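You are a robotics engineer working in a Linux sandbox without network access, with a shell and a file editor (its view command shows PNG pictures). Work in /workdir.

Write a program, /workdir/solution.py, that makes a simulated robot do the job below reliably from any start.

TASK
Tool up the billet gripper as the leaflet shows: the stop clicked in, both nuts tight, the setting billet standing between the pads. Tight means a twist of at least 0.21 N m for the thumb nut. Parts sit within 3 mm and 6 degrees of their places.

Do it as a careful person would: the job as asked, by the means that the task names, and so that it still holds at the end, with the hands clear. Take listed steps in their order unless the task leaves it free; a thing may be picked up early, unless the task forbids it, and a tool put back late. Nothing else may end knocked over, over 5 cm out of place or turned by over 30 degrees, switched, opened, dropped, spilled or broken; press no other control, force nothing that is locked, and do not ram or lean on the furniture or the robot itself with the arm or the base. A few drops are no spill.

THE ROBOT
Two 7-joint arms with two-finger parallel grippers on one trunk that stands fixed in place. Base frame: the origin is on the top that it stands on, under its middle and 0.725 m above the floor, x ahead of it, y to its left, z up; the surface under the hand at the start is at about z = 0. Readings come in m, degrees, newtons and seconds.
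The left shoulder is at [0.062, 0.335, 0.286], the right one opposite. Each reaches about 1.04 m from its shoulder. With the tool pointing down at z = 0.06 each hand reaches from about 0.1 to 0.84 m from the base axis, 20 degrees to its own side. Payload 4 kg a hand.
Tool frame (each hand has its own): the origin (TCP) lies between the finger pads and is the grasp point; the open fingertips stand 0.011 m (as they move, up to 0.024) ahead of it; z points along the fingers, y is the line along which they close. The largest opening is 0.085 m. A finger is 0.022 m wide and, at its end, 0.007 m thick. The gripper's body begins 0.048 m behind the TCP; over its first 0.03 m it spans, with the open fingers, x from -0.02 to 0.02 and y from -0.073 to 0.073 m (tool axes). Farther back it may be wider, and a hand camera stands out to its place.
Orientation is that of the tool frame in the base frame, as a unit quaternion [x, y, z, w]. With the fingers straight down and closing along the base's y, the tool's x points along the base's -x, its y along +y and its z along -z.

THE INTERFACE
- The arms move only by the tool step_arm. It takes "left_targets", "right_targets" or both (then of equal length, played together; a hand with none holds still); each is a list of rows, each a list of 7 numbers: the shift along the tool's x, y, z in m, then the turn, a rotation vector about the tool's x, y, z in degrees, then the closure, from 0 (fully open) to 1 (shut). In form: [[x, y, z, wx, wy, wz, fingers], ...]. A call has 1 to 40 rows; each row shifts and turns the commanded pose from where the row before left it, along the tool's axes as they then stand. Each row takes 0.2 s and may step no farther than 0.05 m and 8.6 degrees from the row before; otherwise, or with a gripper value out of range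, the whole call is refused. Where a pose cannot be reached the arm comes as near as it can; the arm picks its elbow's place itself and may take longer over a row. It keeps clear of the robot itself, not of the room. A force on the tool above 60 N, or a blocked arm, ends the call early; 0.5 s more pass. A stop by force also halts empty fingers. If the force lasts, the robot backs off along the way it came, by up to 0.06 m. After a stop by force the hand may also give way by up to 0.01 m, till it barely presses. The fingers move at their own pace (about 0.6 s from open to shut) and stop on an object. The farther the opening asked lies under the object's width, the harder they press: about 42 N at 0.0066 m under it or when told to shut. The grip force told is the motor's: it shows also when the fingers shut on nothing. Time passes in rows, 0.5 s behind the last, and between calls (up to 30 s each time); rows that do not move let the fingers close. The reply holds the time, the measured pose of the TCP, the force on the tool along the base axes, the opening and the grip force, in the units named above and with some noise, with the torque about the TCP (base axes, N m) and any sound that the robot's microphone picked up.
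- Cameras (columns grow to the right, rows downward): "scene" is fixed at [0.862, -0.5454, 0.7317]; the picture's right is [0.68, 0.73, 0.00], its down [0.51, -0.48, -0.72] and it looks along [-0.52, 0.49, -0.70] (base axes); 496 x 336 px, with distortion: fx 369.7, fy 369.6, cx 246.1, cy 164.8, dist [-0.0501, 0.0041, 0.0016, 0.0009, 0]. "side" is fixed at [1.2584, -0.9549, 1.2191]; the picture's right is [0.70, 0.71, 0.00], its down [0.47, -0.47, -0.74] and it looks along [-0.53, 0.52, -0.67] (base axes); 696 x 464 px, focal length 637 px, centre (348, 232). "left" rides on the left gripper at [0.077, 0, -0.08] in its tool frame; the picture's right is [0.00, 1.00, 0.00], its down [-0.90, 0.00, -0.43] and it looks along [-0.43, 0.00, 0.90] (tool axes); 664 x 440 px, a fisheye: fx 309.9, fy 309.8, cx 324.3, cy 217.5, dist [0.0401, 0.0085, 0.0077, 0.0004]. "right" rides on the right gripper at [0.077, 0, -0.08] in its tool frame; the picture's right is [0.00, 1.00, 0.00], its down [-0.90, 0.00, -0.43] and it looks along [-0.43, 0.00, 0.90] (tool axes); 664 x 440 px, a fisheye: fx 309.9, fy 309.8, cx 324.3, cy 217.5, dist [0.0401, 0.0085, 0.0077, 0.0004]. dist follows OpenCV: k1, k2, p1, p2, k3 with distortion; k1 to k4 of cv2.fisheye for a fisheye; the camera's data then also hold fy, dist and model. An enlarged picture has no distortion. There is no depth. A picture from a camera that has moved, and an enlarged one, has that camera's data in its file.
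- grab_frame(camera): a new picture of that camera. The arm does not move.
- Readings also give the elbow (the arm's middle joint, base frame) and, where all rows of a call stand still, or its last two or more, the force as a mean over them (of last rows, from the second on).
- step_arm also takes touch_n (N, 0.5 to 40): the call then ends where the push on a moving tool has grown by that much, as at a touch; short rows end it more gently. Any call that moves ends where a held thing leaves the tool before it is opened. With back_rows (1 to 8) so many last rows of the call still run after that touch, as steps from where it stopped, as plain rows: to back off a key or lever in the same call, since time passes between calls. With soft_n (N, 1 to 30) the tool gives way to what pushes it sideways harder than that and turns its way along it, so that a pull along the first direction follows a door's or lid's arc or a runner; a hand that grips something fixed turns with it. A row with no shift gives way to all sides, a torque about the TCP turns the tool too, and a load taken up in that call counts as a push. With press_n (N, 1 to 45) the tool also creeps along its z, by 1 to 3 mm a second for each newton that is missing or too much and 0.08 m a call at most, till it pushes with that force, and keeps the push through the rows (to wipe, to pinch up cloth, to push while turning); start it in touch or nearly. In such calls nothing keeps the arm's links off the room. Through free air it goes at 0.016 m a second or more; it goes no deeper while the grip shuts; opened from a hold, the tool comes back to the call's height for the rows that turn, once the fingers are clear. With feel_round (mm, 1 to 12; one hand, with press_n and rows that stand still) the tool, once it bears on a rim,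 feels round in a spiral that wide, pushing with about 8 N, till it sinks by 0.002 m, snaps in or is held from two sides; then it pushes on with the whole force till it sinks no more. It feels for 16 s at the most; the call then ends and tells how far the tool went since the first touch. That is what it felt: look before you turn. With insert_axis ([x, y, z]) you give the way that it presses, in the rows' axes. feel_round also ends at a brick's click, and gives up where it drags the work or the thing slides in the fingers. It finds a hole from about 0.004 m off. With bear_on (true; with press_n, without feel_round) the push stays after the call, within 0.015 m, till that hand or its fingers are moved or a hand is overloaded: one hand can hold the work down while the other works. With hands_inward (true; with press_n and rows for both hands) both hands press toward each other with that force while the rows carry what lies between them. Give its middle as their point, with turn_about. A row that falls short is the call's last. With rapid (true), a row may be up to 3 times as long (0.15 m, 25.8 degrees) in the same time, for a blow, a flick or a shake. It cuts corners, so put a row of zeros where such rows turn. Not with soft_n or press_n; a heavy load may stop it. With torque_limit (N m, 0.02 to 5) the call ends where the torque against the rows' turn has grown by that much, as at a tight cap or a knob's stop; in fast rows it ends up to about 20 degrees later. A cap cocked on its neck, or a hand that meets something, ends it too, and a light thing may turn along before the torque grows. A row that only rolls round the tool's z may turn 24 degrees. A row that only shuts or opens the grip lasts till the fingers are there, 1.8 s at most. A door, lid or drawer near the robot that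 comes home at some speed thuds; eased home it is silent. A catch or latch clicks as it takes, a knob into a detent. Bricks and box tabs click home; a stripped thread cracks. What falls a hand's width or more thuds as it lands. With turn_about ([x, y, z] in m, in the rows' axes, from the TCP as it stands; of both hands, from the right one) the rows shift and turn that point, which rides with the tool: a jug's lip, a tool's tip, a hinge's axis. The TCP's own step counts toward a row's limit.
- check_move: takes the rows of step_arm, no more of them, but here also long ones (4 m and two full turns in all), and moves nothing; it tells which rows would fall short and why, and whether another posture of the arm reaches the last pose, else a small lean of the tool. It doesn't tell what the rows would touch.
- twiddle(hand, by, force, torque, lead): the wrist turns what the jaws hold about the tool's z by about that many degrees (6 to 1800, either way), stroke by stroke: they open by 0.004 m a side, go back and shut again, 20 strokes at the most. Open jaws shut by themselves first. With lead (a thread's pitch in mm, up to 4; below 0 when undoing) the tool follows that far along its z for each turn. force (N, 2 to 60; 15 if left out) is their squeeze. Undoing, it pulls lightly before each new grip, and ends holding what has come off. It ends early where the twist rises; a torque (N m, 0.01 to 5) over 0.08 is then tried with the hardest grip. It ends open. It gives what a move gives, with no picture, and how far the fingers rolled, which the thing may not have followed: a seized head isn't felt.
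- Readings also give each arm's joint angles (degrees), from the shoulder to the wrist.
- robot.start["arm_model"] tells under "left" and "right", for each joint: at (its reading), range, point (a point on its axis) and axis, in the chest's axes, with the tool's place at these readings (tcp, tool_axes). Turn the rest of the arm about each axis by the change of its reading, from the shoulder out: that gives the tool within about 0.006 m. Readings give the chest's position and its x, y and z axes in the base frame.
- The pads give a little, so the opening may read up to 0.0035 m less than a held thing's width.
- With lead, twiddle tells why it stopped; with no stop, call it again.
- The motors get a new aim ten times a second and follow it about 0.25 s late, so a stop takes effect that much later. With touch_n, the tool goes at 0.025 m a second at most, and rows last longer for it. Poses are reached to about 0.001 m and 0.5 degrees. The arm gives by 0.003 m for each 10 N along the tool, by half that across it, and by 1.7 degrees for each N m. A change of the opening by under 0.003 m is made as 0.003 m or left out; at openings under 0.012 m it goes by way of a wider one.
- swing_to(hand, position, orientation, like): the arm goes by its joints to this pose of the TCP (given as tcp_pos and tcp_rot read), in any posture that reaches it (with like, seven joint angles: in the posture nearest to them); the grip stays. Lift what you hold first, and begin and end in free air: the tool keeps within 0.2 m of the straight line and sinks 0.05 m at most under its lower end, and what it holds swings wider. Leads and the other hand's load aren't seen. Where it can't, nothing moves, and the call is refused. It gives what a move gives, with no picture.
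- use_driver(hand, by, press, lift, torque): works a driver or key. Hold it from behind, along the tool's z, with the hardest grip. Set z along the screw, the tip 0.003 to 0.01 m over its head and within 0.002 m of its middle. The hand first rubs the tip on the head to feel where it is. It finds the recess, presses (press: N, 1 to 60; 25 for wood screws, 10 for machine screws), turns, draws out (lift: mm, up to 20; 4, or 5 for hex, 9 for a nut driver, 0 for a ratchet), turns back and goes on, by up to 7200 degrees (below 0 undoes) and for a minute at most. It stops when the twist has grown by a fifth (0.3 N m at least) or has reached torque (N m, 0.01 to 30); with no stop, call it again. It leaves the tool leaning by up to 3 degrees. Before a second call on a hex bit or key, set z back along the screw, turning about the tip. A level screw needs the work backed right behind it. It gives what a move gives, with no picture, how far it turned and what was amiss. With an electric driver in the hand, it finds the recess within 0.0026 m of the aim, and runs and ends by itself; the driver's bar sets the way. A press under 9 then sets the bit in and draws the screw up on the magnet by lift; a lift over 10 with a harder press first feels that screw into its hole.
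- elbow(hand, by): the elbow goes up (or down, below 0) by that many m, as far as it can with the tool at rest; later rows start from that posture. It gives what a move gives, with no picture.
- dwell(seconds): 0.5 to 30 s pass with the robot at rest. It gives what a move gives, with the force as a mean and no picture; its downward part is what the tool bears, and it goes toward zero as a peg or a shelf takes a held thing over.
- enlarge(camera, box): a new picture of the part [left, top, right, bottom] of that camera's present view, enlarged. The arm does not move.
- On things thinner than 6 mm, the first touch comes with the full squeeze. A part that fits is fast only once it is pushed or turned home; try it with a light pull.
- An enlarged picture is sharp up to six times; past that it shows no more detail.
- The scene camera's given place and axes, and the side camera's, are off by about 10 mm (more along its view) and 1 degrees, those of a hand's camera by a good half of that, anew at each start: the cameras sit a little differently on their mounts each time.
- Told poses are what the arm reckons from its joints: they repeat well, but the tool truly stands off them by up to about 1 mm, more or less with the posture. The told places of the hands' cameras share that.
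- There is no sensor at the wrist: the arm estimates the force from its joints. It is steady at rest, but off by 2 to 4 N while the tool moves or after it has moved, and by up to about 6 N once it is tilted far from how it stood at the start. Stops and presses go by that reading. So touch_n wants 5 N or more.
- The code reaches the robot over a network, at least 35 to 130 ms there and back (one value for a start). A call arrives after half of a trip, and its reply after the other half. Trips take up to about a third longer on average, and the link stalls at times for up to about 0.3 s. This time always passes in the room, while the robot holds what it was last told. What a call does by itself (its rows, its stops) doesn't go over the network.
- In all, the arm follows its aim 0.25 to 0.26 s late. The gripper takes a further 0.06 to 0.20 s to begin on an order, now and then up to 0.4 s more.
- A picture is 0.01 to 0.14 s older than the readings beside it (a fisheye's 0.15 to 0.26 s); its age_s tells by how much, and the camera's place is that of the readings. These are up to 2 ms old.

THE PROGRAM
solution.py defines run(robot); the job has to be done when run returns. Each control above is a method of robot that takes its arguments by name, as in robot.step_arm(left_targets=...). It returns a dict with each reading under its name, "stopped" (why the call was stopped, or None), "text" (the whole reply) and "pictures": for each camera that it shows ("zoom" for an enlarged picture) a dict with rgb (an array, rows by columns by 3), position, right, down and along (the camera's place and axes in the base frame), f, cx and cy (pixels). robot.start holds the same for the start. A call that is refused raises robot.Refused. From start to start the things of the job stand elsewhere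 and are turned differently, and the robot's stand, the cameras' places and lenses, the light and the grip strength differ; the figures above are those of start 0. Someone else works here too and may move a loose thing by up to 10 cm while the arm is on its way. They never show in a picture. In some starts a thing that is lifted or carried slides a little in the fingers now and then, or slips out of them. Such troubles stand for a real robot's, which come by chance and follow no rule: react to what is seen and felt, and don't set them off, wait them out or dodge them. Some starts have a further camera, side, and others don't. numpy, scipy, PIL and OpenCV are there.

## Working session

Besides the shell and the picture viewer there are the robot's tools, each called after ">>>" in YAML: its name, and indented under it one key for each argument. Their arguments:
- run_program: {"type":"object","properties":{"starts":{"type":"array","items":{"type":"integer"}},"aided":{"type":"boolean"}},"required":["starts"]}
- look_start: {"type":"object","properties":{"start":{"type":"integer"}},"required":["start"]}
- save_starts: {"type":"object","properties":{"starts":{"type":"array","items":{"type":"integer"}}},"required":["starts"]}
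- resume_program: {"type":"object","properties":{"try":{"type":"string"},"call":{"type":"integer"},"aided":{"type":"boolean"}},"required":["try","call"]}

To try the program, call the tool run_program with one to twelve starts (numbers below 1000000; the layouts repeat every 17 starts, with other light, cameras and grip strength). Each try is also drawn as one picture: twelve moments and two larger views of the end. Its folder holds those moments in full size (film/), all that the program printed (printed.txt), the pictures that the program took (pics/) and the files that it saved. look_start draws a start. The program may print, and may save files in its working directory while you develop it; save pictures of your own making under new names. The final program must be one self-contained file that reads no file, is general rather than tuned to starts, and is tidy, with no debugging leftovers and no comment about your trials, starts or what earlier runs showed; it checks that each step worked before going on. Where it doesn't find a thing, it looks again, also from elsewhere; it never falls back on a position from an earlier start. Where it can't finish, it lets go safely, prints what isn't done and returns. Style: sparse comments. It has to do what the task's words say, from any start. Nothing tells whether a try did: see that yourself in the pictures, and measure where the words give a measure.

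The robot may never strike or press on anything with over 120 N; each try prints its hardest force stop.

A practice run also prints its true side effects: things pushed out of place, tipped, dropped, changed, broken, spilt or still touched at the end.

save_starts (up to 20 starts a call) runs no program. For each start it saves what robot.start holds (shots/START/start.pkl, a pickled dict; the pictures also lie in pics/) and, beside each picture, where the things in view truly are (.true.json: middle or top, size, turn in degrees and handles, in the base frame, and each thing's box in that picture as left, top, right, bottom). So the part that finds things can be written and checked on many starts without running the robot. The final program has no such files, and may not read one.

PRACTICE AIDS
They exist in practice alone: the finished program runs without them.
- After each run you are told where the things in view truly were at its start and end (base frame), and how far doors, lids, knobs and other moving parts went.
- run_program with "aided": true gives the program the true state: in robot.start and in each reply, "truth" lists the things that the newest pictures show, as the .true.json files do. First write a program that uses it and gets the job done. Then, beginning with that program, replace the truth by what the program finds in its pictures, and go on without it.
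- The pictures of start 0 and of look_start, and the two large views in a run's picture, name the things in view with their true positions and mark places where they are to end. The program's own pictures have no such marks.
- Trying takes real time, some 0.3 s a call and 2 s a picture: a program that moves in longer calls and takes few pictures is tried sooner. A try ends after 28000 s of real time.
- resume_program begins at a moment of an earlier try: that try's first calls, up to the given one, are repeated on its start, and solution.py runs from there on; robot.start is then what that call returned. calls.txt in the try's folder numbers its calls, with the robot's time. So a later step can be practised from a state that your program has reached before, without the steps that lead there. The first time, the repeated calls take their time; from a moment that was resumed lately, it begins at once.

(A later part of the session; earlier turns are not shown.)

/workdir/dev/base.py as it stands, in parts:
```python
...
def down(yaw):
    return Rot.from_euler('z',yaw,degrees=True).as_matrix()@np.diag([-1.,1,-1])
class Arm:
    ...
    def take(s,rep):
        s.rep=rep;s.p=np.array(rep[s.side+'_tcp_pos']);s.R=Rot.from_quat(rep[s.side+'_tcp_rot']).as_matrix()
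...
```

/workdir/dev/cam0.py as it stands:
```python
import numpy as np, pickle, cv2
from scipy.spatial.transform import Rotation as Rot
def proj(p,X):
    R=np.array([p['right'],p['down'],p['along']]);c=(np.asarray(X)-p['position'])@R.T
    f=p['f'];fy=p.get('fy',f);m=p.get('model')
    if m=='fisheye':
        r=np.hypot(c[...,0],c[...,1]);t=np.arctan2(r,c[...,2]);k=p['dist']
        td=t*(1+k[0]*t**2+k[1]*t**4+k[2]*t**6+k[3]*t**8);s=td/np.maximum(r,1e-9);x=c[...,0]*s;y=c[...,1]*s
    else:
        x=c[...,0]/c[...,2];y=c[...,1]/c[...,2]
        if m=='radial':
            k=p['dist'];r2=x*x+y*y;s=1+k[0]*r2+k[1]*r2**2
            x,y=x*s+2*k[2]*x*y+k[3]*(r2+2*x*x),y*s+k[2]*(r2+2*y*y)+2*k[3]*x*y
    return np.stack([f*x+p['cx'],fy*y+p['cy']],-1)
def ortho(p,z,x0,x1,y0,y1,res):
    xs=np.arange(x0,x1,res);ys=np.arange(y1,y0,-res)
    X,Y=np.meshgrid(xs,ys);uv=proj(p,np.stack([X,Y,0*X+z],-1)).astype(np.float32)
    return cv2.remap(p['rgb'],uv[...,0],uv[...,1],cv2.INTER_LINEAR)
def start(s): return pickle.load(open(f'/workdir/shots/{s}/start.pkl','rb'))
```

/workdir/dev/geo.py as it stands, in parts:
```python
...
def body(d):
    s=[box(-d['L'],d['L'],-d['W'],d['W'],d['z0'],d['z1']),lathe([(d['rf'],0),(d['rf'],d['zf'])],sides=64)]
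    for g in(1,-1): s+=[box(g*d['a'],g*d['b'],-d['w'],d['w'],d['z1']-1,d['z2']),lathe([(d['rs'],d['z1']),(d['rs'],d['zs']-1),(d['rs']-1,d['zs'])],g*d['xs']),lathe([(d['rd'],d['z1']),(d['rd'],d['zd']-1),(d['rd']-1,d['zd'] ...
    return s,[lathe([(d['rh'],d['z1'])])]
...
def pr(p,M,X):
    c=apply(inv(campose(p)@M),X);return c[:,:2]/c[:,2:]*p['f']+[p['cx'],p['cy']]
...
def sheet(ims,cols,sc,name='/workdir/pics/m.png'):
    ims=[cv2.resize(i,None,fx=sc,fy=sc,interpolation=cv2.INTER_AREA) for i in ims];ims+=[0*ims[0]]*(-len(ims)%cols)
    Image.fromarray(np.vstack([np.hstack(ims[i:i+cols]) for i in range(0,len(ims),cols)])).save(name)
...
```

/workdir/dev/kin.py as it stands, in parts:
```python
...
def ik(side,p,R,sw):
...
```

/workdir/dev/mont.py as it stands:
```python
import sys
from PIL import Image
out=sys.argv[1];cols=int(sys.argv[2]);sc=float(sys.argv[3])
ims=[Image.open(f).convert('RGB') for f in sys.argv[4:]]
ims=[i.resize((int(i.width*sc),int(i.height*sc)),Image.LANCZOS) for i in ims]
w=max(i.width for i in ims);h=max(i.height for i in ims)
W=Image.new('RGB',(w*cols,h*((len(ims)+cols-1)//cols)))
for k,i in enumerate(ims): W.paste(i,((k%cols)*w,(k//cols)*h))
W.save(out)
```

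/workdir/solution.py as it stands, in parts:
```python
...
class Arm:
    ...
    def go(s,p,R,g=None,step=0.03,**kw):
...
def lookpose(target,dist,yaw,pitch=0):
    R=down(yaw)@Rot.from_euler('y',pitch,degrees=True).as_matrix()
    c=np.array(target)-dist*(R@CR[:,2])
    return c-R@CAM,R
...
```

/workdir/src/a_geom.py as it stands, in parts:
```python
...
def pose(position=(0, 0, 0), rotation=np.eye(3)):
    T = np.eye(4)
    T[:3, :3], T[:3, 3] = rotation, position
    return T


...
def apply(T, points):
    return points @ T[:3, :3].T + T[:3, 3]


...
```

View /workdir/pics/m.png

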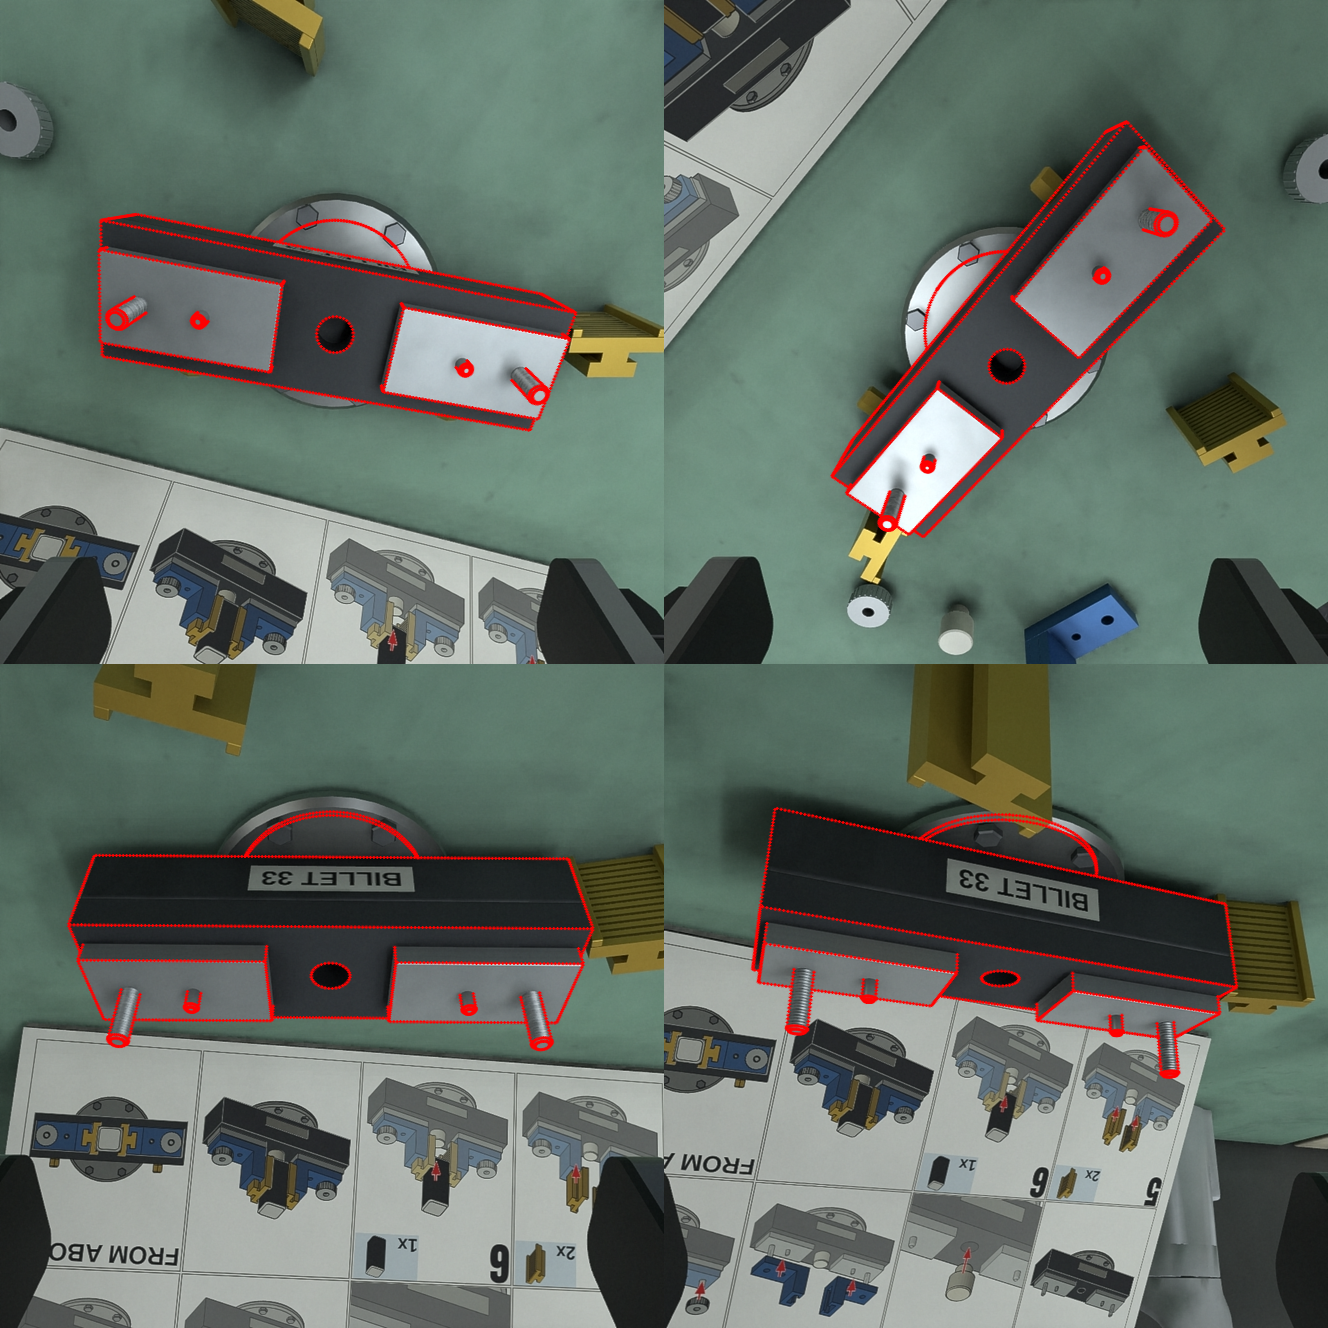

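```bash
cd /workdir
cat dev/base.py dev/kin.py > dev/exp.py; cat >> dev/exp.py <<'EOF'
np.set_printoptions(precision=2,suppress=True,linewidth=200)
STD=('clock','left_','right_','chest','right joints','left joints')
def show(tag,a,rep,ref=None):
    a.take(rep)
    print(tag,rep['clock'],'p',(a.p-(0 if ref is None else ref))*1e3,'F',rep['right_wrist_force'],'M',rep['right_ft_torque'],'w',rep['right_gripper_width'],rep['right_gripper_force'],'q7',rep['right_joint angles'][6],'|',rep['stopped'],[l for l in rep['text'].split('\n') if not l.startswith(STD)])
def swing(a,p,R,sw=0):
    q=ik(a.side,p,R,np.radians(sw))
    a.take(a.r.swing_to(hand=a.side,position=[float(x) for x in p],orientation=Rot.from_matrix(R).as_quat().tolist(),like=q.tolist()))
def tip(w): return 0.011+np.sqrt(.0575**2-(w/2-.0055)**2)-.044
def rel(a,d,n=1,rv=(0,0,0),g=None,**kw):
    if g is not None: a.g=g
    rep=a.r.step_arm(right_targets=[[*map(float,a.R.T@np.array(d)/n),*map(float,np.array(rv)/n),a.g]]*n,**kw);a.take(rep);return rep
def settle(a,p,R,n=3):
    for i in range(n+1):
        rv=np.degrees(Rot.from_matrix(a.R.T@R).as_rotvec());print('  settle',(p-a.p)*1e3,rv)
        if i<n: rel(a,p-a.p,1,rv)
def pic(a):
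    a.take(a.r.dwell(seconds=.5));a.r.enlarge(camera='right',box=[150,20,500,370])
def pick(a,xy,tipz,w,yaw):
    p=np.array([*xy,tipz+tip(w)]);R=down(yaw)
    swing(a,[*xy,0.2],R);show('open',a,rel(a,p+[0,0,.05]-a.p,4,g=1-(w+.016)/.085));pic(a)
    show('down',a,rel(a,p-a.p,5,touch_n=8),p);settle(a,p,R,1)
    show('shut',a,rel(a,[0,0,0],g=1),p);show('lift',a,rel(a,[0,0,.2-p[2]],6))
B=np.array([.39916,-.06881,0])
EOF
cat dev/exp.py > solution.py; cat >> solution.py <<'EOF'
def run(robot):
    a=Arm(robot,'right');l=Arm(robot,'left')
    swing(l,[0.45,0.29,0.42],down(30),-5)
    def over(p,yaw):
        R=down(yaw);swing(a,[*p[:2],.2],R);rel(a,p+[0,0,.02]-a.p,4);pic(a);rel(a,p+[0,0,.003]-a.p,3);settle(a,p+[0,0,.003],R)
    def leave(w):
        show('rel',a,rel(a,[0,0,0],g=1-(w+.012)/.085));rel(a,[0,0,.2-a.p[2]],5);pic(a)
    pick(a,[.2193,-.179],.015,.024,270)
    p=B+[0,0,.055+.015+tip(.024)];over(p,270)
    show('touch',a,rel(a,[0,0,-.016],10,touch_n=6),p)
    show('press',a,rel(a,[0,0,0],10,press_n=30),p);show('dw',a,robot.dwell(seconds=.5),p)
    leave(.024)
    pick(a,np.array([.63954,-.27935])+.025*np.array([np.cos(np.radians(167.18)),np.sin(np.radians(167.18))]),.022,.038,167.18)
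    p=B+[.0375,0,.0913+.022+tip(.038)];over(p,180)
    for i in range(3): show('touch',a,rel(a,[0,0,-.012],6,touch_n=6),p)
    leave(.038)
    pick(a,[.5598,-.1277],.006,.029,180)
    p=B+[.085,0,.0913+.006+tip(.029)];over(p,180)
    show('touch',a,rel(a,[0,0,-.012],12,touch_n=6),p)
    show('press',a,rel(a,[0,0,0],5,press_n=6),p);pic(a)
    show('turn',a,rel(a,[0,0,0],6,(0,0,90),press_n=6,torque_limit=.15),p)
    for i in range(2):
        show('tw',a,robot.twiddle(hand='right',by=720,lead=1.25,torque=.3),p);pic(a)
EOF
```

```text
(no output)
```

>>> run_program:
  starts: [1]
  aided: true

```text
start 1: the program ran to its end; ended at 219 s after 74 calls; force stops 0; side effects: none; picture: runs/005_start1/film.png
truly, at the start (base frame, m): gripper finger middle [0.271, -0.254, 0.026], turned -12.0 degrees; jaw pad middle [0.269, -0.083, 0.027], turned 101.0 degrees; gripper finger middle [0.641, -0.279, 0.026], turned -13.0 degrees; jaw pad middle [0.447, -0.188, 0.027], turned -106.0 degrees; setting billet middle [0.664, 0.041, 0.04], turned 10.0 degrees; thumb nut middle [0.192, -0.121, 0.009], turned 73.0 degrees; thumb nut middle [0.561, -0.127, 0.009], turned 60.0 degrees; end stop middle [0.22, -0.178, 0.015], turned -102.0 degrees; leaflet middle [0.39, 0.158, 0.133], turned -6.0 degrees
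truly, at the end (base frame, m): gripper finger middle [0.271, -0.254, 0.026], turned -12.0 degrees; jaw pad middle [0.269, -0.083, 0.027], turned 101.0 degrees; gripper finger middle [0.462, -0.068, 0.091], turned 1.0 degrees; jaw pad middle [0.447, -0.188, 0.027], turned -106.0 degrees; setting billet middle [0.664, 0.041, 0.04], turned 10.0 degrees; thumb nut middle [0.192, -0.121, 0.009], turned 73.0 degrees; thumb nut middle [0.485, -0.068, 0.088], turned 38.0 degrees; end stop middle [0.4, -0.068, 0.058], turned -102.0 degrees; leaflet middle [0.39, 0.158, 0.133], turned -6.0 degrees
-0.26  -0.49 -21.19] F [-0.2, 1.1, -0.8] M [-0.05, -0.22, -0.01] w 0.038 27.5 q7 -34.1 | None []
touch 69.5 p [  0.24  -0.29 -26.49] F [-0.9, 0.3, 0.9] M [0.06, -0.22, -0.14] w 0.038 27.8 q7 -34.2 | stopped in row 6 (right hand): the force on the tool changed by as much as was asked; the commanded pose now lies on the row's line, as far along as the tool got ["stopped in row 6 (right hand): the force on the tool changed by as much as was asked; the commanded pose now lies on the row's line, as far along as the tool got"]
rel 70.7 p [436.9 -69.1 109.6] F [-0.9, 0.3, 0.9] M [0.11, -0.21, -0.12] w 0.0496 0.2 q7 -34.2 | None []
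open 76.5 p [ 559.6 -127.7   79.5] F [-1.2, 0.7, 0.8] M [-0.04, -0.16, -0.1] w 0.0448 0.0 q7 -21.3 | None []
down 80.3 p [ 0.1   0.2  -0.09] F [-1.3, 0.7, 0.9] M [-0.06, -0.28, -0.05] w 0.0448 0.0 q7 -21.2 | None []
  settle [-0.1  -0.2   0.09] [-0.11  0.11 -0.11]
  settle [ 0.   -0.2  -0.11] [-0.11  0.11 -0.11]
shut 82.6 p [0.1  0.1  0.11] F [-1.1, 0.6, 0.8] M [-0.05, -0.26, -0.07] w 0.0289 27.9 q7 -21.2 | None []
lift 84.4 p [ 558.8 -127.9  199.6] F [-0.1, 0.3, -1.1] M [0.04, -0.1, -0.23] w 0.0289 27.7 q7 -21.5 | None []
  settle [ 0.46  0.29 -0.01] [ 0.    0.11 -0.11]
  settle [-0.64 -0.11 -0.21] [-0.11  0.11 -0.11]
  settle [-0.14  0.29  0.09] [-0.11 -0.34  0.34]
  settle [ 0.46 -0.01 -0.61] [ 0.    0.11 -0.11]
touch 94.8 p [-0.16  0.01 -6.19] F [-0.1, 1.0, 0.9] M [-0.11, -0.01, -0.1] w 0.0289 28.7 q7 -31.4 | stopped in row 11 (right hand): the force on the tool changed by as much as was asked; the commanded pose now lies on the row's line, as far along as the tool got ["stopped in row 11 (right hand): the force on the tool changed by as much as was asked; the commanded pose now lies on the row's line, as far along as the tool got"]
press 96.3 p [-0.16  0.01 -6.19] F [-1.2, 0.1, 4.6] M [-0.1, 0.01, -0.1] w 0.0289 26.9 q7 -31.4 | None []
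turn 98.6 p [-0.16  0.11 -6.19] F [0.1, 0.1, 0.9] M [0.05, 0.04, -0.09] w 0.0289 27.8 q7 -38.8 | stopped in row 2 (right hand): the torque grew by the amount asked; the commanded pose is now the measured one ['stopped in row 2 (right hand): the torque grew by the amount asked; the commanded pose is now the measured one']
tw 157.0 p [ 1.24 -0.09 -6.69] F [-1.0, 0.5, 0.7] M [-0.05, -0.41, -0.16] w 0.0441 0.1 q7 -38.2 | None ['fingers rolled: 720.0', 'strokes: 6']
tw 217.3 p [ 0.74  0.11 -7.49] F [0.1, -0.2, 0.1] M [0.06, -0.16, -0.2] w 0.0435 0.1 q7 -38.7 | None ['fingers rolled: 720.0', 'strokes: 6']
```

```bash
cd /workdir; d=$(ls -d runs/* | tail -1); cat $d/printed.txt | cut -c1-420; python3 dev/mont.py pics/m.png 4 0.55 $d/pics/*zoom.png
```

```text
open 9.3 p [ 219.2 -178.6   90. ] F [-1.2, -0.4, 0.7] M [0.09, -0.21, -0.04] w 0.0405 0.1 q7 46.5 | None []
down 16.6 p [ 1.2   1.4  10.27] F [-0.4, 0.7, 0.2] M [-0.19, -0.1, -0.02] w 0.0405 0.1 q7 -45.6 | None ['right hand out of reach, approached as far as the arm can: row 5 (row 5: joint 4 at its end (1 is at the shoulder); short by 0.011 m and 0.0 degrees)']
  settle [ -1.2   -1.4  -10.27] [-0.08  0.08  0.08]
  settle [-1.5  -1.4  -5.97] [-0.49  0.32  0.  ]
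shut 18.4 p [1.4  1.4  5.97] F [-0.3, 0.2, 0.5] M [0.01, -0.03, -0.08] w 0.0236 27.7 q7 -46.0 | None []
lift 20.1 p [ 220.5 -178.   205.8] F [-0.1, 0.2, 0.1] M [-0.12, -0.12, -0.4] w 0.0236 27.5 q7 -25.1 | None []
  settle [-0.14 -0.61  0.33] [0.08 0.08 0.16]
  settle [-0.24 -0.61  0.23] [0.   0.16 0.16]
  settle [ 0.06  0.09 -0.67] [ 0.16 -0.49 -0.32]
  settle [-0.34 -0.21 -0.17] [-0.16  0.    0.  ]
touch 34.5 p [ 0.14  0.51 -4.83] F [-1.3, 3.3, 0.3] M [0.2, -0.39, 0.07] w 0.0236 27.9 q7 50.8 | stopped in row 7 (right hand): the force on the tool changed by as much as was asked; the commanded pose now lies on the row's line, as far along as the tool got ["stopped in row 7 (right hand): the force on the tool changed by as much as was asked; the commanded pose now lies on the row's line, as far along as the tool g
press 37.1 p [ 0.54  1.01 -6.43] F [-7.0, -0.6, 29.7] M [0.11, -0.2, 0.1] w 0.0236 27.6 q7 50.7 | None ['heard: snap']
dw 38.1 p [ 0.54  1.01 -6.53] F [-6.9, -0.7, 29.6] M [0.13, -0.18, 0.1] w 0.0236 27.8 q7 50.7 | None []
rel 39.6 p [399.6 -67.9  87.5] F [-1.1, 0.3, 0.8] M [0.16, -0.31, 0.13] w 0.0365 0.1 q7 50.6 | None []
open 48.0 p [ 615.4 -274.    94.9] F [-0.2, 0.4, 2.5] M [-0.09, -0.08, -0.18] w 0.0543 0.1 q7 -17.7 | None []
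down 51.7 p [ 0.04  0.   -0.09] F [0.0, 0.0, -0.3] M [-0.01, -0.06, 0.0] w 0.0543 0.0 q7 -17.6 | None []
  settle [-0.04 -0.    0.09] [0.01 0.11 0.19]
  settle [-0.04 -0.    0.09] [ 0.01  0.11 -0.28]
shut 54.2 p [ 0.04  0.   -0.19] F [0.0, 0.0, -0.1] M [-0.02, -0.08, -0.05] w 0.038 27.4 q7 -18.0 | None []
lift 56.0 p [ 613.7 -274.1  199.5] F [0.6, -0.7, -0.8] M [0.11, 0.11, -0.26] w 0.038 27.8 q7 -18.2 | None []
  settle [ 0.16 -0.11  0.09] [-0.11  0.11 -0.23]
  settle [ 0.06  0.09 -0.11] [0.46 0.11 0.34]
  settle [-0.54 -0.71  0.19] [-0.34 -0.34 -0.23]
  settle [-0.24  0.79 -0.31] [-0.11  0.34  0.34]
touch 66.0 p [-0.36 -0.59 -9.09] F [-0.5, 1.4, -0.8] M [-0.17, -0.26, 0.04] w 0.038 27.5 q7 -34.1 | None []
touch 67.8 p [ -0.26  -0.49 -21.19] F [-0.2, 1.1, -0.8] M [-0.05, -0.22, -0.01] w 0.038 27.5 q7 -34.1 | None []
touch 69.5 p [  0.24  -0.29 -26.49] F [-0.9, 0.3, 0.9] M [0.06, -0.22, -0.14] w 0.038 27.8 q7 -34.2 | stopped in row 6 (right hand): the force on the tool changed by as much as was asked; the commanded pose now lies on the row's line, as far along as the tool got ["stopped in row 6 (right hand): the force on the tool changed by as much as was asked; the commanded pose now lies on the row's line, as far along as the t
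rel 70.7 p [436.9 -69.1 109.6] F [-0.9, 0.3, 0.9] M [0.11, -0.21, -0.12] w 0.0496 0.2 q7 -34.2 | None []
open 76.5 p [ 559.6 -127.7   79.5] F [-1.2, 0.7, 0.8] M [-0.04, -0.16, -0.1] w 0.0448 0.0 q7 -21.3 | None []
down 80.3 p [ 0.1   0.2  -0.09] F [-1.3, 0.7, 0.9] M [-0.06, -0.28, -0.05] w 0.0448 0.0 q7 -21.2 | None []
  settle [-0.1  -0.2   0.09] [-0.11  0.11 -0.11]
  settle [ 0.   -0.2  -0.11] [-0.11  0.11 -0.11]
shut 82.6 p [0.1  0.1  0.11] F [-1.1, 0.6, 0.8] M [-0.05, -0.26, -0.07] w 0.0289 27.9 q7 -21.2 | None []
lift 84.4 p [ 558.8 -127.9  199.6] F [-0.1, 0.3, -1.1] M [0.04, -0.1, -0.23] w 0.0289 27.7 q7 -21.5 | None []
  settle [ 0.46  0.29 -0.01] [ 0.    0.11 -0.11]
  settle [-0.64 -0.11 -0.21] [-0.11  0.11 -0.11]
  settle [-0.14  0.29  0.09] [-0.11 -0.34  0.34]
  settle [ 0.46 -0.01 -0.61] [ 0.    0.11 -0.11]
touch 94.8 p [-0.16  0.01 -6.19] F [-0.1, 1.0, 0.9] M [-0.11, -0.01, -0.1] w 0.0289 28.7 q7 -31.4 | stopped in row 11 (right hand): the force on the tool changed by as much as was asked; the commanded pose now lies on the row's line, as far along as the tool got ["stopped in row 11 (right hand): the force on the tool changed by as much as was asked; the commanded pose now lies on the row's line, as far along as the t
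press 96.3 p [-0.16  0.01 -6.19] F [-1.2, 0.1, 4.6] M [-0.1, 0.01, -0.1] w 0.0289 26.9 q7 -31.4 | None []
turn 98.6 p [-0.16  0.11 -6.19] F [0.1, 0.1, 0.9] M [0.05, 0.04, -0.09] w 0.0289 27.8 q7 -38.8 | stopped in row 2 (right hand): the torque grew by the amount asked; the commanded pose is now the measured one ['stopped in row 2 (right hand): the torque grew by the amount asked; the commanded pose is now the measured one']
tw 157.0 p [ 1.24 -0.09 -6.69] F [-1.0, 0.5, 0.7] M [-0.05, -0.41, -0.16] w 0.0441 0.1 q7 -38.2 | None ['fingers rolled: 720.0', 'strokes: 6']
tw 217.3 p [ 0.74  0.11 -7.49] F [0.1, -0.2, 0.1] M [0.06, -0.16, -0.2] w 0.0435 0.1 q7 -38.7 | None ['fingers rolled: 720.0', 'strokes: 6']
```

View /workdir/pics/m.png

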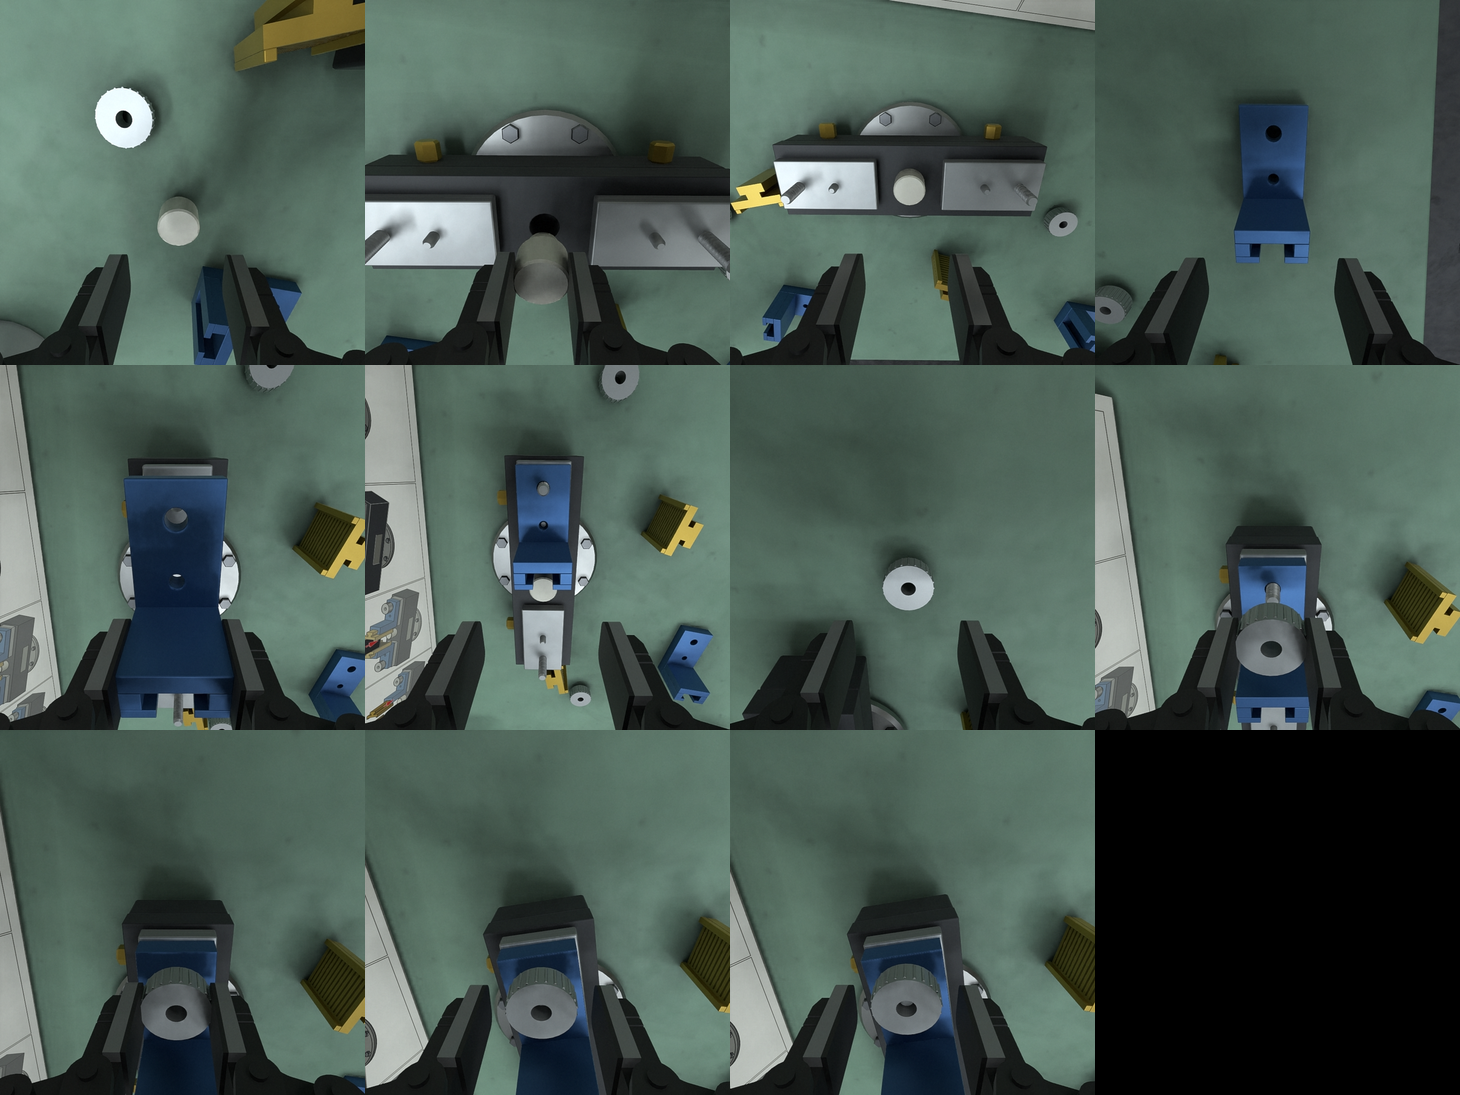

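```bash
cd /workdir
cat dev/exp.py > solution.py; cat >> solution.py <<'EOF'
def run(robot):
    a=Arm(robot,'right');l=Arm(robot,'left')
    p=B+[.085,0,.0913+.006+tip(.029)]
    t=time.time()
    show('dn',a,rel(a,[0,0,-.004],2,g=1-.044/.085),p)
    show('tw',a,robot.twiddle(hand='right',by=1440,lead=1.25,torque=.3),p);print(time.time()-t);pic(a)
    show('tw',a,robot.twiddle(hand='right',by=120,lead=1.25,torque=.3),p);print(time.time()-t);pic(a)
    rel(a,[0,0,.3-a.p[2]],6)
    out=[]
    swing(a,[.45,-.05,.28],down(270))
    swing(l,*lookpose([.45,-.05,.35],.26,270,-50),-5);l.take(robot.dwell(seconds=.5))
    for yaw,g in((270,1-.037/.085),(270,0),(180,.5)):
        a.go([.45,-.05,.28],down(yaw),g);a.take(robot.dwell(seconds=1))
        out.append((dict(robot.enlarge(camera='left',box=[130,20,520,410])['pictures']['zoom']),a.p,a.R,a.rep['right_gripper_width']))
    print(time.time()-t)
    pickle.dump(out,open('views.pkl','wb'))
EOF
tail -5 runs/005_start1/calls.txt
```

```text
70 158.1 s dwell
71 158.2 s enlarge
72 217.3 s twiddle
73 218.4 s dwell
74 218.5 s enlarge
```

>>> resume_program:
  try: "005_start1"
  call: 73
  aided: true

```text
start 1: the program ran to its end; ended at 330 s after 20 calls; force stops 0; side effects: none; picture: runs/006_start1/film.png
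truly, at the start (base frame, m): gripper finger middle [0.271, -0.254, 0.026], turned -12.0 degrees; jaw pad middle [0.269, -0.083, 0.027], turned 101.0 degrees; gripper finger middle [0.641, -0.279, 0.026], turned -13.0 degrees; jaw pad middle [0.447, -0.188, 0.027], turned -106.0 degrees; setting billet middle [0.664, 0.041, 0.04], turned 10.0 degrees; thumb nut middle [0.192, -0.121, 0.009], turned 73.0 degrees; thumb nut middle [0.561, -0.127, 0.009], turned 60.0 degrees; end stop middle [0.22, -0.178, 0.015], turned -102.0 degrees; leaflet middle [0.39, 0.158, 0.133], turned -6.0 degrees
truly, at the end (base frame, m): gripper finger middle [0.271, -0.254, 0.026], turned -12.0 degrees; jaw pad middle [0.269, -0.083, 0.027], turned 101.0 degrees; gripper finger middle [0.462, -0.068, 0.091], turned 1.0 degrees; jaw pad middle [0.447, -0.188, 0.027], turned -106.0 degrees; setting billet middle [0.664, 0.041, 0.04], turned 10.0 degrees; thumb nut middle [0.192, -0.121, 0.009], turned 73.0 degrees; thumb nut middle [0.485, -0.068, 0.085], turned 33.0 degrees; end stop middle [0.4, -0.068, 0.058], turned -102.0 degrees; leaflet middle [0.39, 0.158, 0.133], turned -6.0 degrees
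dn 219.4 p [  0.64  -0.09 -11.69] F [0.1, -0.1, 0.1] M [-0.01, -0.18, -0.15] w 0.0435 0.1 q7 -38.6 | None []
tw 285.4 p [ -0.06   0.31 -12.59] F [-0.8, 1.2, 0.9] M [-0.09, -0.34, -0.26] w 0.0424 0.1 q7 -41.3 | the twist at the wrist rose to the torque asked for ['fingers rolled: 713.0', 'strokes: 7', 'stopped: the twist at the wrist rose to the torque asked for']
70.32534098625183
tw 298.0 p [ -0.26   0.31 -12.69] F [-0.2, 0.5, 0.8] M [0.02, -0.05, -0.29] w 0.0424 0.0 q7 -42.0 | the twist at the wrist rose to the torque asked for ['fingers rolled: 1.0', 'strokes: 2', 'stopped: the twist at the wrist rose to the torque asked for']
84.83607697486877
go [ 0.45 -0.05  0.28] err [-0.4  0.1 -0.6] [-0.16 -0.16 -0.16] None [34.2, 24.8, -1.9, 79.8, 0.6, 75.5, 53.8] 321.0
go [ 0.45 -0.05  0.28] err [-0.2  0.3  0.3] [-0.16 -0.16 -0.16] None [34.2, 24.8, -1.9, 79.7, 0.6, 75.6, 53.8] 324.0
go [ 0.45 -0.05  0.28] err [0.3 0.3 0.1] [ 0.23 -0.11  0.11] None [47.3, 25.0, 18.1, 80.2, -7.5, 76.0, -28.9] 328.6
118.57162714004517
```

```bash
cd /workdir; d=$(ls -d runs/* | tail -1); echo $d; cat $d/printed.txt | cut -c1-420; python3 dev/mont.py pics/m.png 3 0.7 $(ls $d/pics/*zoom.png | tail -5)
```

```text
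runs/006_start1
dn 219.4 p [  0.64  -0.09 -11.69] F [0.1, -0.1, 0.1] M [-0.01, -0.18, -0.15] w 0.0435 0.1 q7 -38.6 | None []
tw 285.4 p [ -0.06   0.31 -12.59] F [-0.8, 1.2, 0.9] M [-0.09, -0.34, -0.26] w 0.0424 0.1 q7 -41.3 | the twist at the wrist rose to the torque asked for ['fingers rolled: 713.0', 'strokes: 7', 'stopped: the twist at the wrist rose to the torque asked for']
70.32534098625183
tw 298.0 p [ -0.26   0.31 -12.69] F [-0.2, 0.5, 0.8] M [0.02, -0.05, -0.29] w 0.0424 0.0 q7 -42.0 | the twist at the wrist rose to the torque asked for ['fingers rolled: 1.0', 'strokes: 2', 'stopped: the twist at the wrist rose to the torque asked for']
84.83607697486877
go [ 0.45 -0.05  0.28] err [-0.4  0.1 -0.6] [-0.16 -0.16 -0.16] None [34.2, 24.8, -1.9, 79.8, 0.6, 75.5, 53.8] 321.0
go [ 0.45 -0.05  0.28] err [-0.2  0.3  0.3] [-0.16 -0.16 -0.16] None [34.2, 24.8, -1.9, 79.7, 0.6, 75.6, 53.8] 324.0
go [ 0.45 -0.05  0.28] err [0.3 0.3 0.1] [ 0.23 -0.11  0.11] None [47.3, 25.0, 18.1, 80.2, -7.5, 76.0, -28.9] 328.6
118.57162714004517
```

View /workdir/pics/m.png

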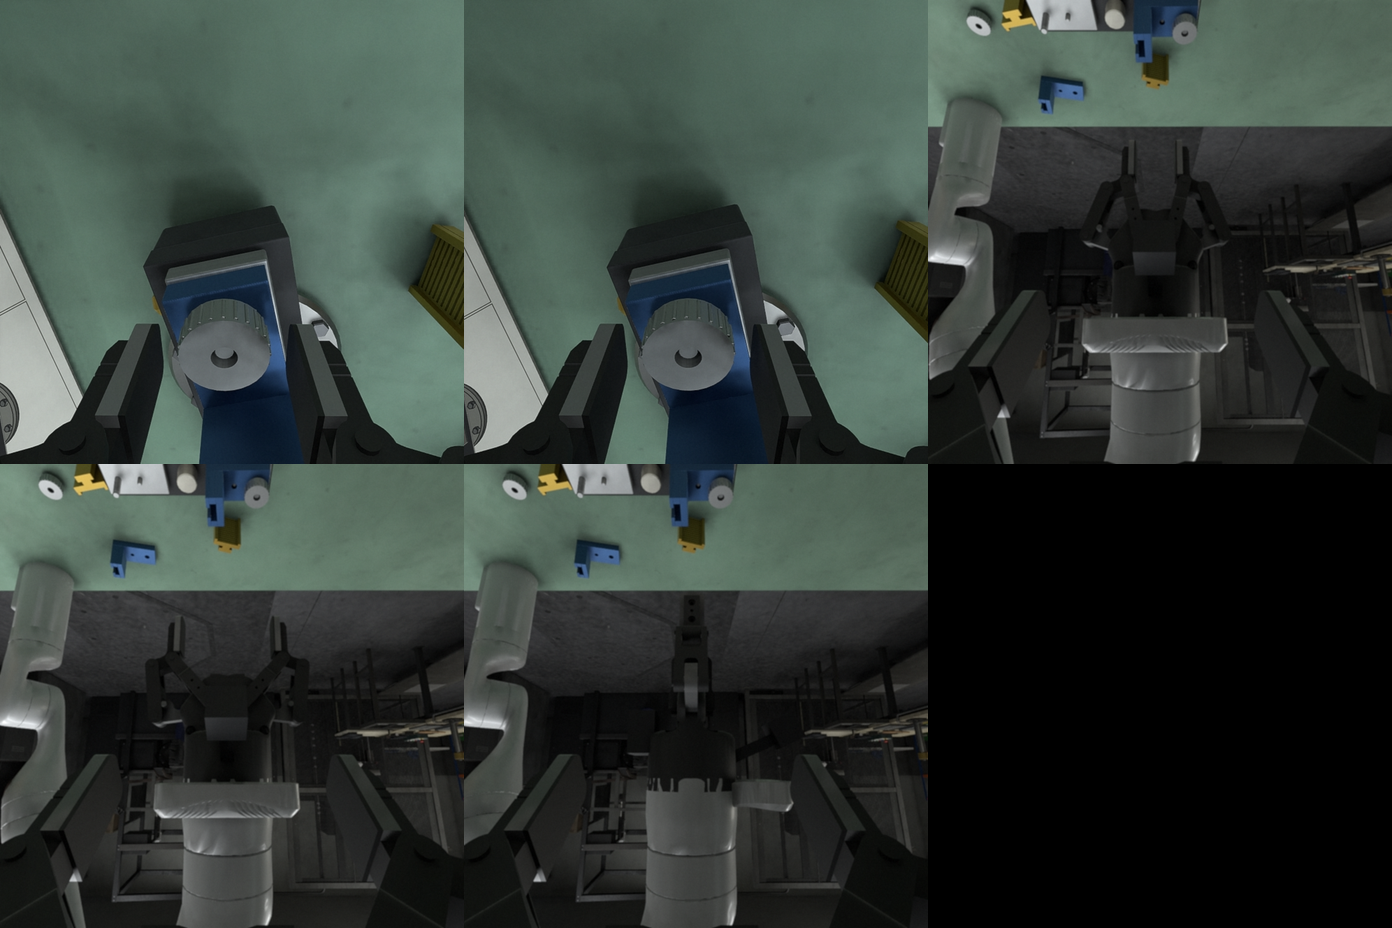

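```bash
cd /workdir && cat > /tmp/b.py <<'EOF'
import sys;sys.path.insert(0,'dev')
from geo import *
D=pickle.load(open('runs/006_start1/views.pkl','rb'))
ims=[]
for (p,tp,R,w),ax in zip(D,(1,1,0)):
    U,Z=np.meshgrid(np.arange(-.11,.11,.0005),np.arange(-.22,.05,.0005));P=np.zeros(U.shape+(3,));P[...,ax]=U;P[...,2]=Z
    uv=pr(p,np.eye(4),apply(pose(tp,R),P.reshape(-1,3))).reshape(U.shape+(2,)).astype(np.float32)
    im=cv2.remap(p['rgb'],uv[...,0],uv[...,1],cv2.INTER_CUBIC);im=np.clip(im*3.,0,255).astype(np.uint8)
    im[::20,::20]=[255,255,0];im[::100,20::100]=[255,0,0];im[440,::4]=[255,0,0];im[::4,220]=[255,0,0];ims.append(im);print(w)
sheet(ims,3,1.15)
EOF
python3 /tmp/b.py
cat dev/exp.py > solution.py; cat >> solution.py <<'EOF'
def run(robot):
    a=Arm(robot,'right');l=Arm(robot,'left')
    p=B+[.085,0,.0913+.006+tip(.029)]
    def tr():
        a.take(a.r.dwell(seconds=.5));r=robot.enlarge(camera='right',box=[270,210,390,330]);print([(t['centre'],t['yaw']) for t in r['truth'] if t['name'] in('thumb nut','gripper finger') and t['centre'][2]>.05])
    t=time.time()
    show('dn',a,rel(a,[0,0,-.004],2,g=1-.044/.085),p)
    show('tw',a,robot.twiddle(hand='right',by=1440,lead=1.25,torque=.06),p);tr()
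    for tq in(.15,.25,.35,.45,.6,.8,1.2):
        show('tw %s'%tq,a,robot.twiddle(hand='right',by=60,lead=1.25,torque=tq),p);tr()
EOF
```

```text
0.0376
0.0851
0.0428
```

View /workdir/pics/m.png

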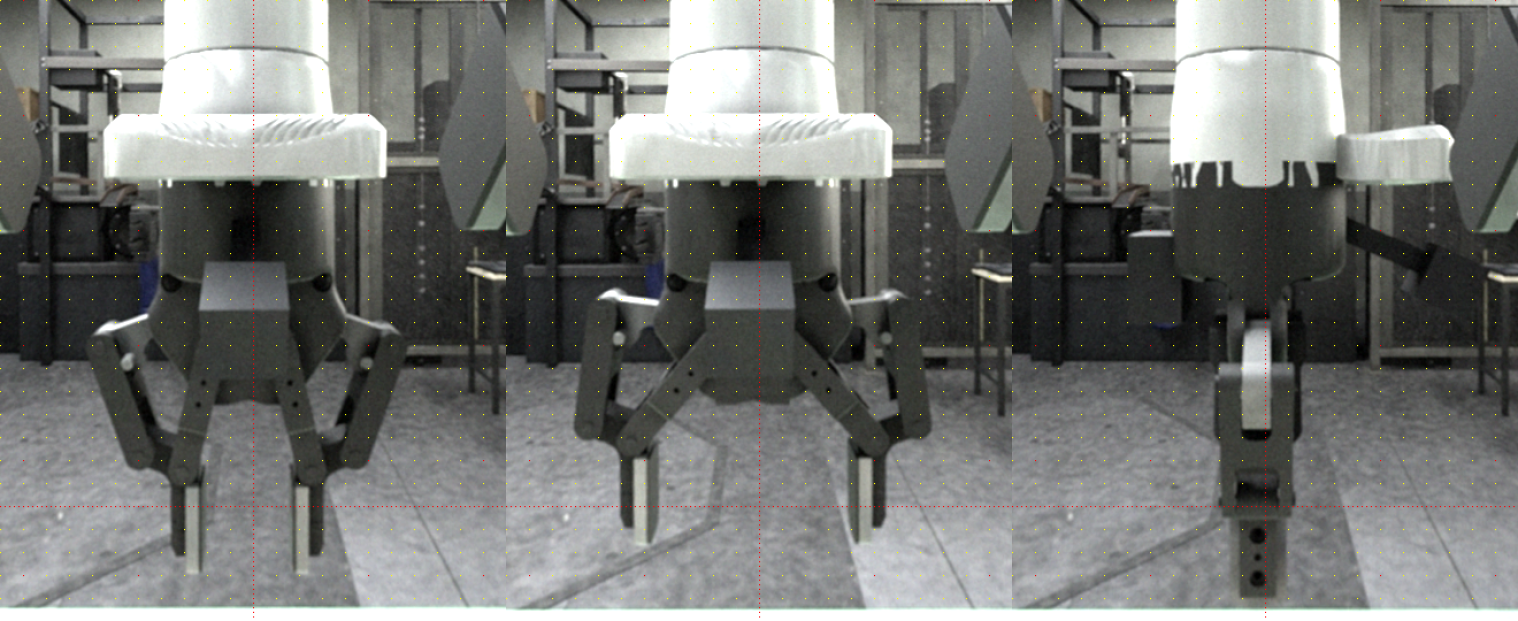

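>>> resume_program:
  try: "005_start1"
  call: 73
  aided: true

```text
start 1: the program ran to its end; ended at 371 s after 25 calls; force stops 0; side effects: none; picture: runs/007_start1/film.png
truly, at the start (base frame, m): gripper finger middle [0.271, -0.254, 0.026], turned -12.0 degrees; jaw pad middle [0.269, -0.083, 0.027], turned 101.0 degrees; gripper finger middle [0.641, -0.279, 0.026], turned -13.0 degrees; jaw pad middle [0.447, -0.188, 0.027], turned -106.0 degrees; setting billet middle [0.664, 0.041, 0.04], turned 10.0 degrees; thumb nut middle [0.192, -0.121, 0.009], turned 73.0 degrees; thumb nut middle [0.561, -0.127, 0.009], turned 60.0 degrees; end stop middle [0.22, -0.178, 0.015], turned -102.0 degrees; leaflet middle [0.39, 0.158, 0.133], turned -6.0 degrees
truly, at the end (base frame, m): gripper finger middle [0.271, -0.254, 0.026], turned -12.0 degrees; jaw pad middle [0.269, -0.083, 0.027], turned 101.0 degrees; gripper finger middle [0.462, -0.068, 0.091], turned 1.0 degrees; jaw pad middle [0.447, -0.188, 0.027], turned -106.0 degrees; setting billet middle [0.664, 0.041, 0.04], turned 10.0 degrees; thumb nut middle [0.192, -0.121, 0.009], turned 73.0 degrees; thumb nut middle [0.485, -0.068, 0.085], turned 31.0 degrees; end stop middle [0.4, -0.068, 0.058], turned -102.0 degrees; leaflet middle [0.39, 0.158, 0.133], turned -6.0 degrees
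dn 219.4 p [  0.64  -0.09 -11.69] F [0.1, -0.1, 0.1] M [-0.01, -0.18, -0.15] w 0.0435 0.1 q7 -38.6 | None []
tw 284.8 p [  0.64   0.11 -12.49] F [-0.4, 0.7, 1.0] M [-0.09, 0.04, -0.3] w 0.0424 0.1 q7 -24.0 | the twist at the wrist rose to the torque asked for ['fingers rolled: 700.0', 'strokes: 7', 'stopped: the twist at the wrist rose to the torque asked for']
[([0.462, -0.068, 0.091], 1.0), ([0.485, -0.068, 0.086], 53.0)]
tw 0.15 297.7 p [  0.64   0.11 -12.49] F [-1.3, 1.1, 0.8] M [0.0, -0.27, -0.19] w 0.0424 0.0 q7 -30.7 | the twist at the wrist rose to the torque asked for ['fingers rolled: 2.0', 'strokes: 2', 'stopped: the twist at the wrist rose to the torque asked for']
[([0.462, -0.068, 0.091], 1.0), ([0.485, -0.068, 0.085], 45.0)]
tw 0.25 310.5 p [  0.64   0.11 -12.59] F [-0.7, 0.6, -0.1] M [0.02, -0.31, -0.06] w 0.0424 0.0 q7 -37.1 | the twist at the wrist rose to the torque asked for ['fingers rolled: 2.0', 'strokes: 2', 'stopped: the twist at the wrist rose to the torque asked for']
[([0.462, -0.068, 0.091], 1.0), ([0.485, -0.068, 0.085], 37.0)]
tw 0.35 323.3 p [  0.94   0.01 -12.79] F [-0.7, 1.0, 0.9] M [-0.16, -0.09, -0.07] w 0.0424 0.0 q7 -41.4 | the twist at the wrist rose to the torque asked for ['fingers rolled: 1.0', 'strokes: 2', 'stopped: the twist at the wrist rose to the torque asked for']
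[([0.462, -0.068, 0.091], 1.0), ([0.485, -0.068, 0.085], 33.0)]
tw 0.45 332.3 p [  1.04  -0.39 -12.69] F [-0.4, 1.3, 1.5] M [-0.05, 0.02, -0.01] w 0.0424 0.0 q7 -91.1 | None ['fingers rolled: 60.0', 'strokes: 1']
[([0.462, -0.068, 0.091], 1.0), ([0.485, -0.068, 0.085], 33.0)]
tw 0.6 341.3 p [  0.94   0.11 -12.79] F [-0.4, 0.3, -0.4] M [-0.12, -0.19, -0.14] w 0.0424 0.2 q7 -141.1 | None ['fingers rolled: 60.0', 'strokes: 1']
[([0.462, -0.068, 0.091], 1.0), ([0.485, -0.068, 0.085], 32.0)]
tw 0.8 355.6 p [  0.84  -0.69 -12.79] F [-1.4, 0.5, 0.3] M [-0.21, -0.21, -0.25] w 0.0424 0.2 q7 -139.7 | None ['fingers rolled: 60.0', 'strokes: 2']
[([0.462, -0.068, 0.091], 1.0), ([0.485, -0.068, 0.085], 32.0)]
tw 1.2 370.2 p [  0.44   0.01 -11.79] F [-1.1, 0.7, 0.7] M [-0.13, -0.36, -0.23] w 0.0428 0.0 q7 -139.3 | None ['fingers rolled: 60.0', 'strokes: 2']
[([0.462, -0.068, 0.091], 1.0), ([0.485, -0.068, 0.085], 31.0)]
```

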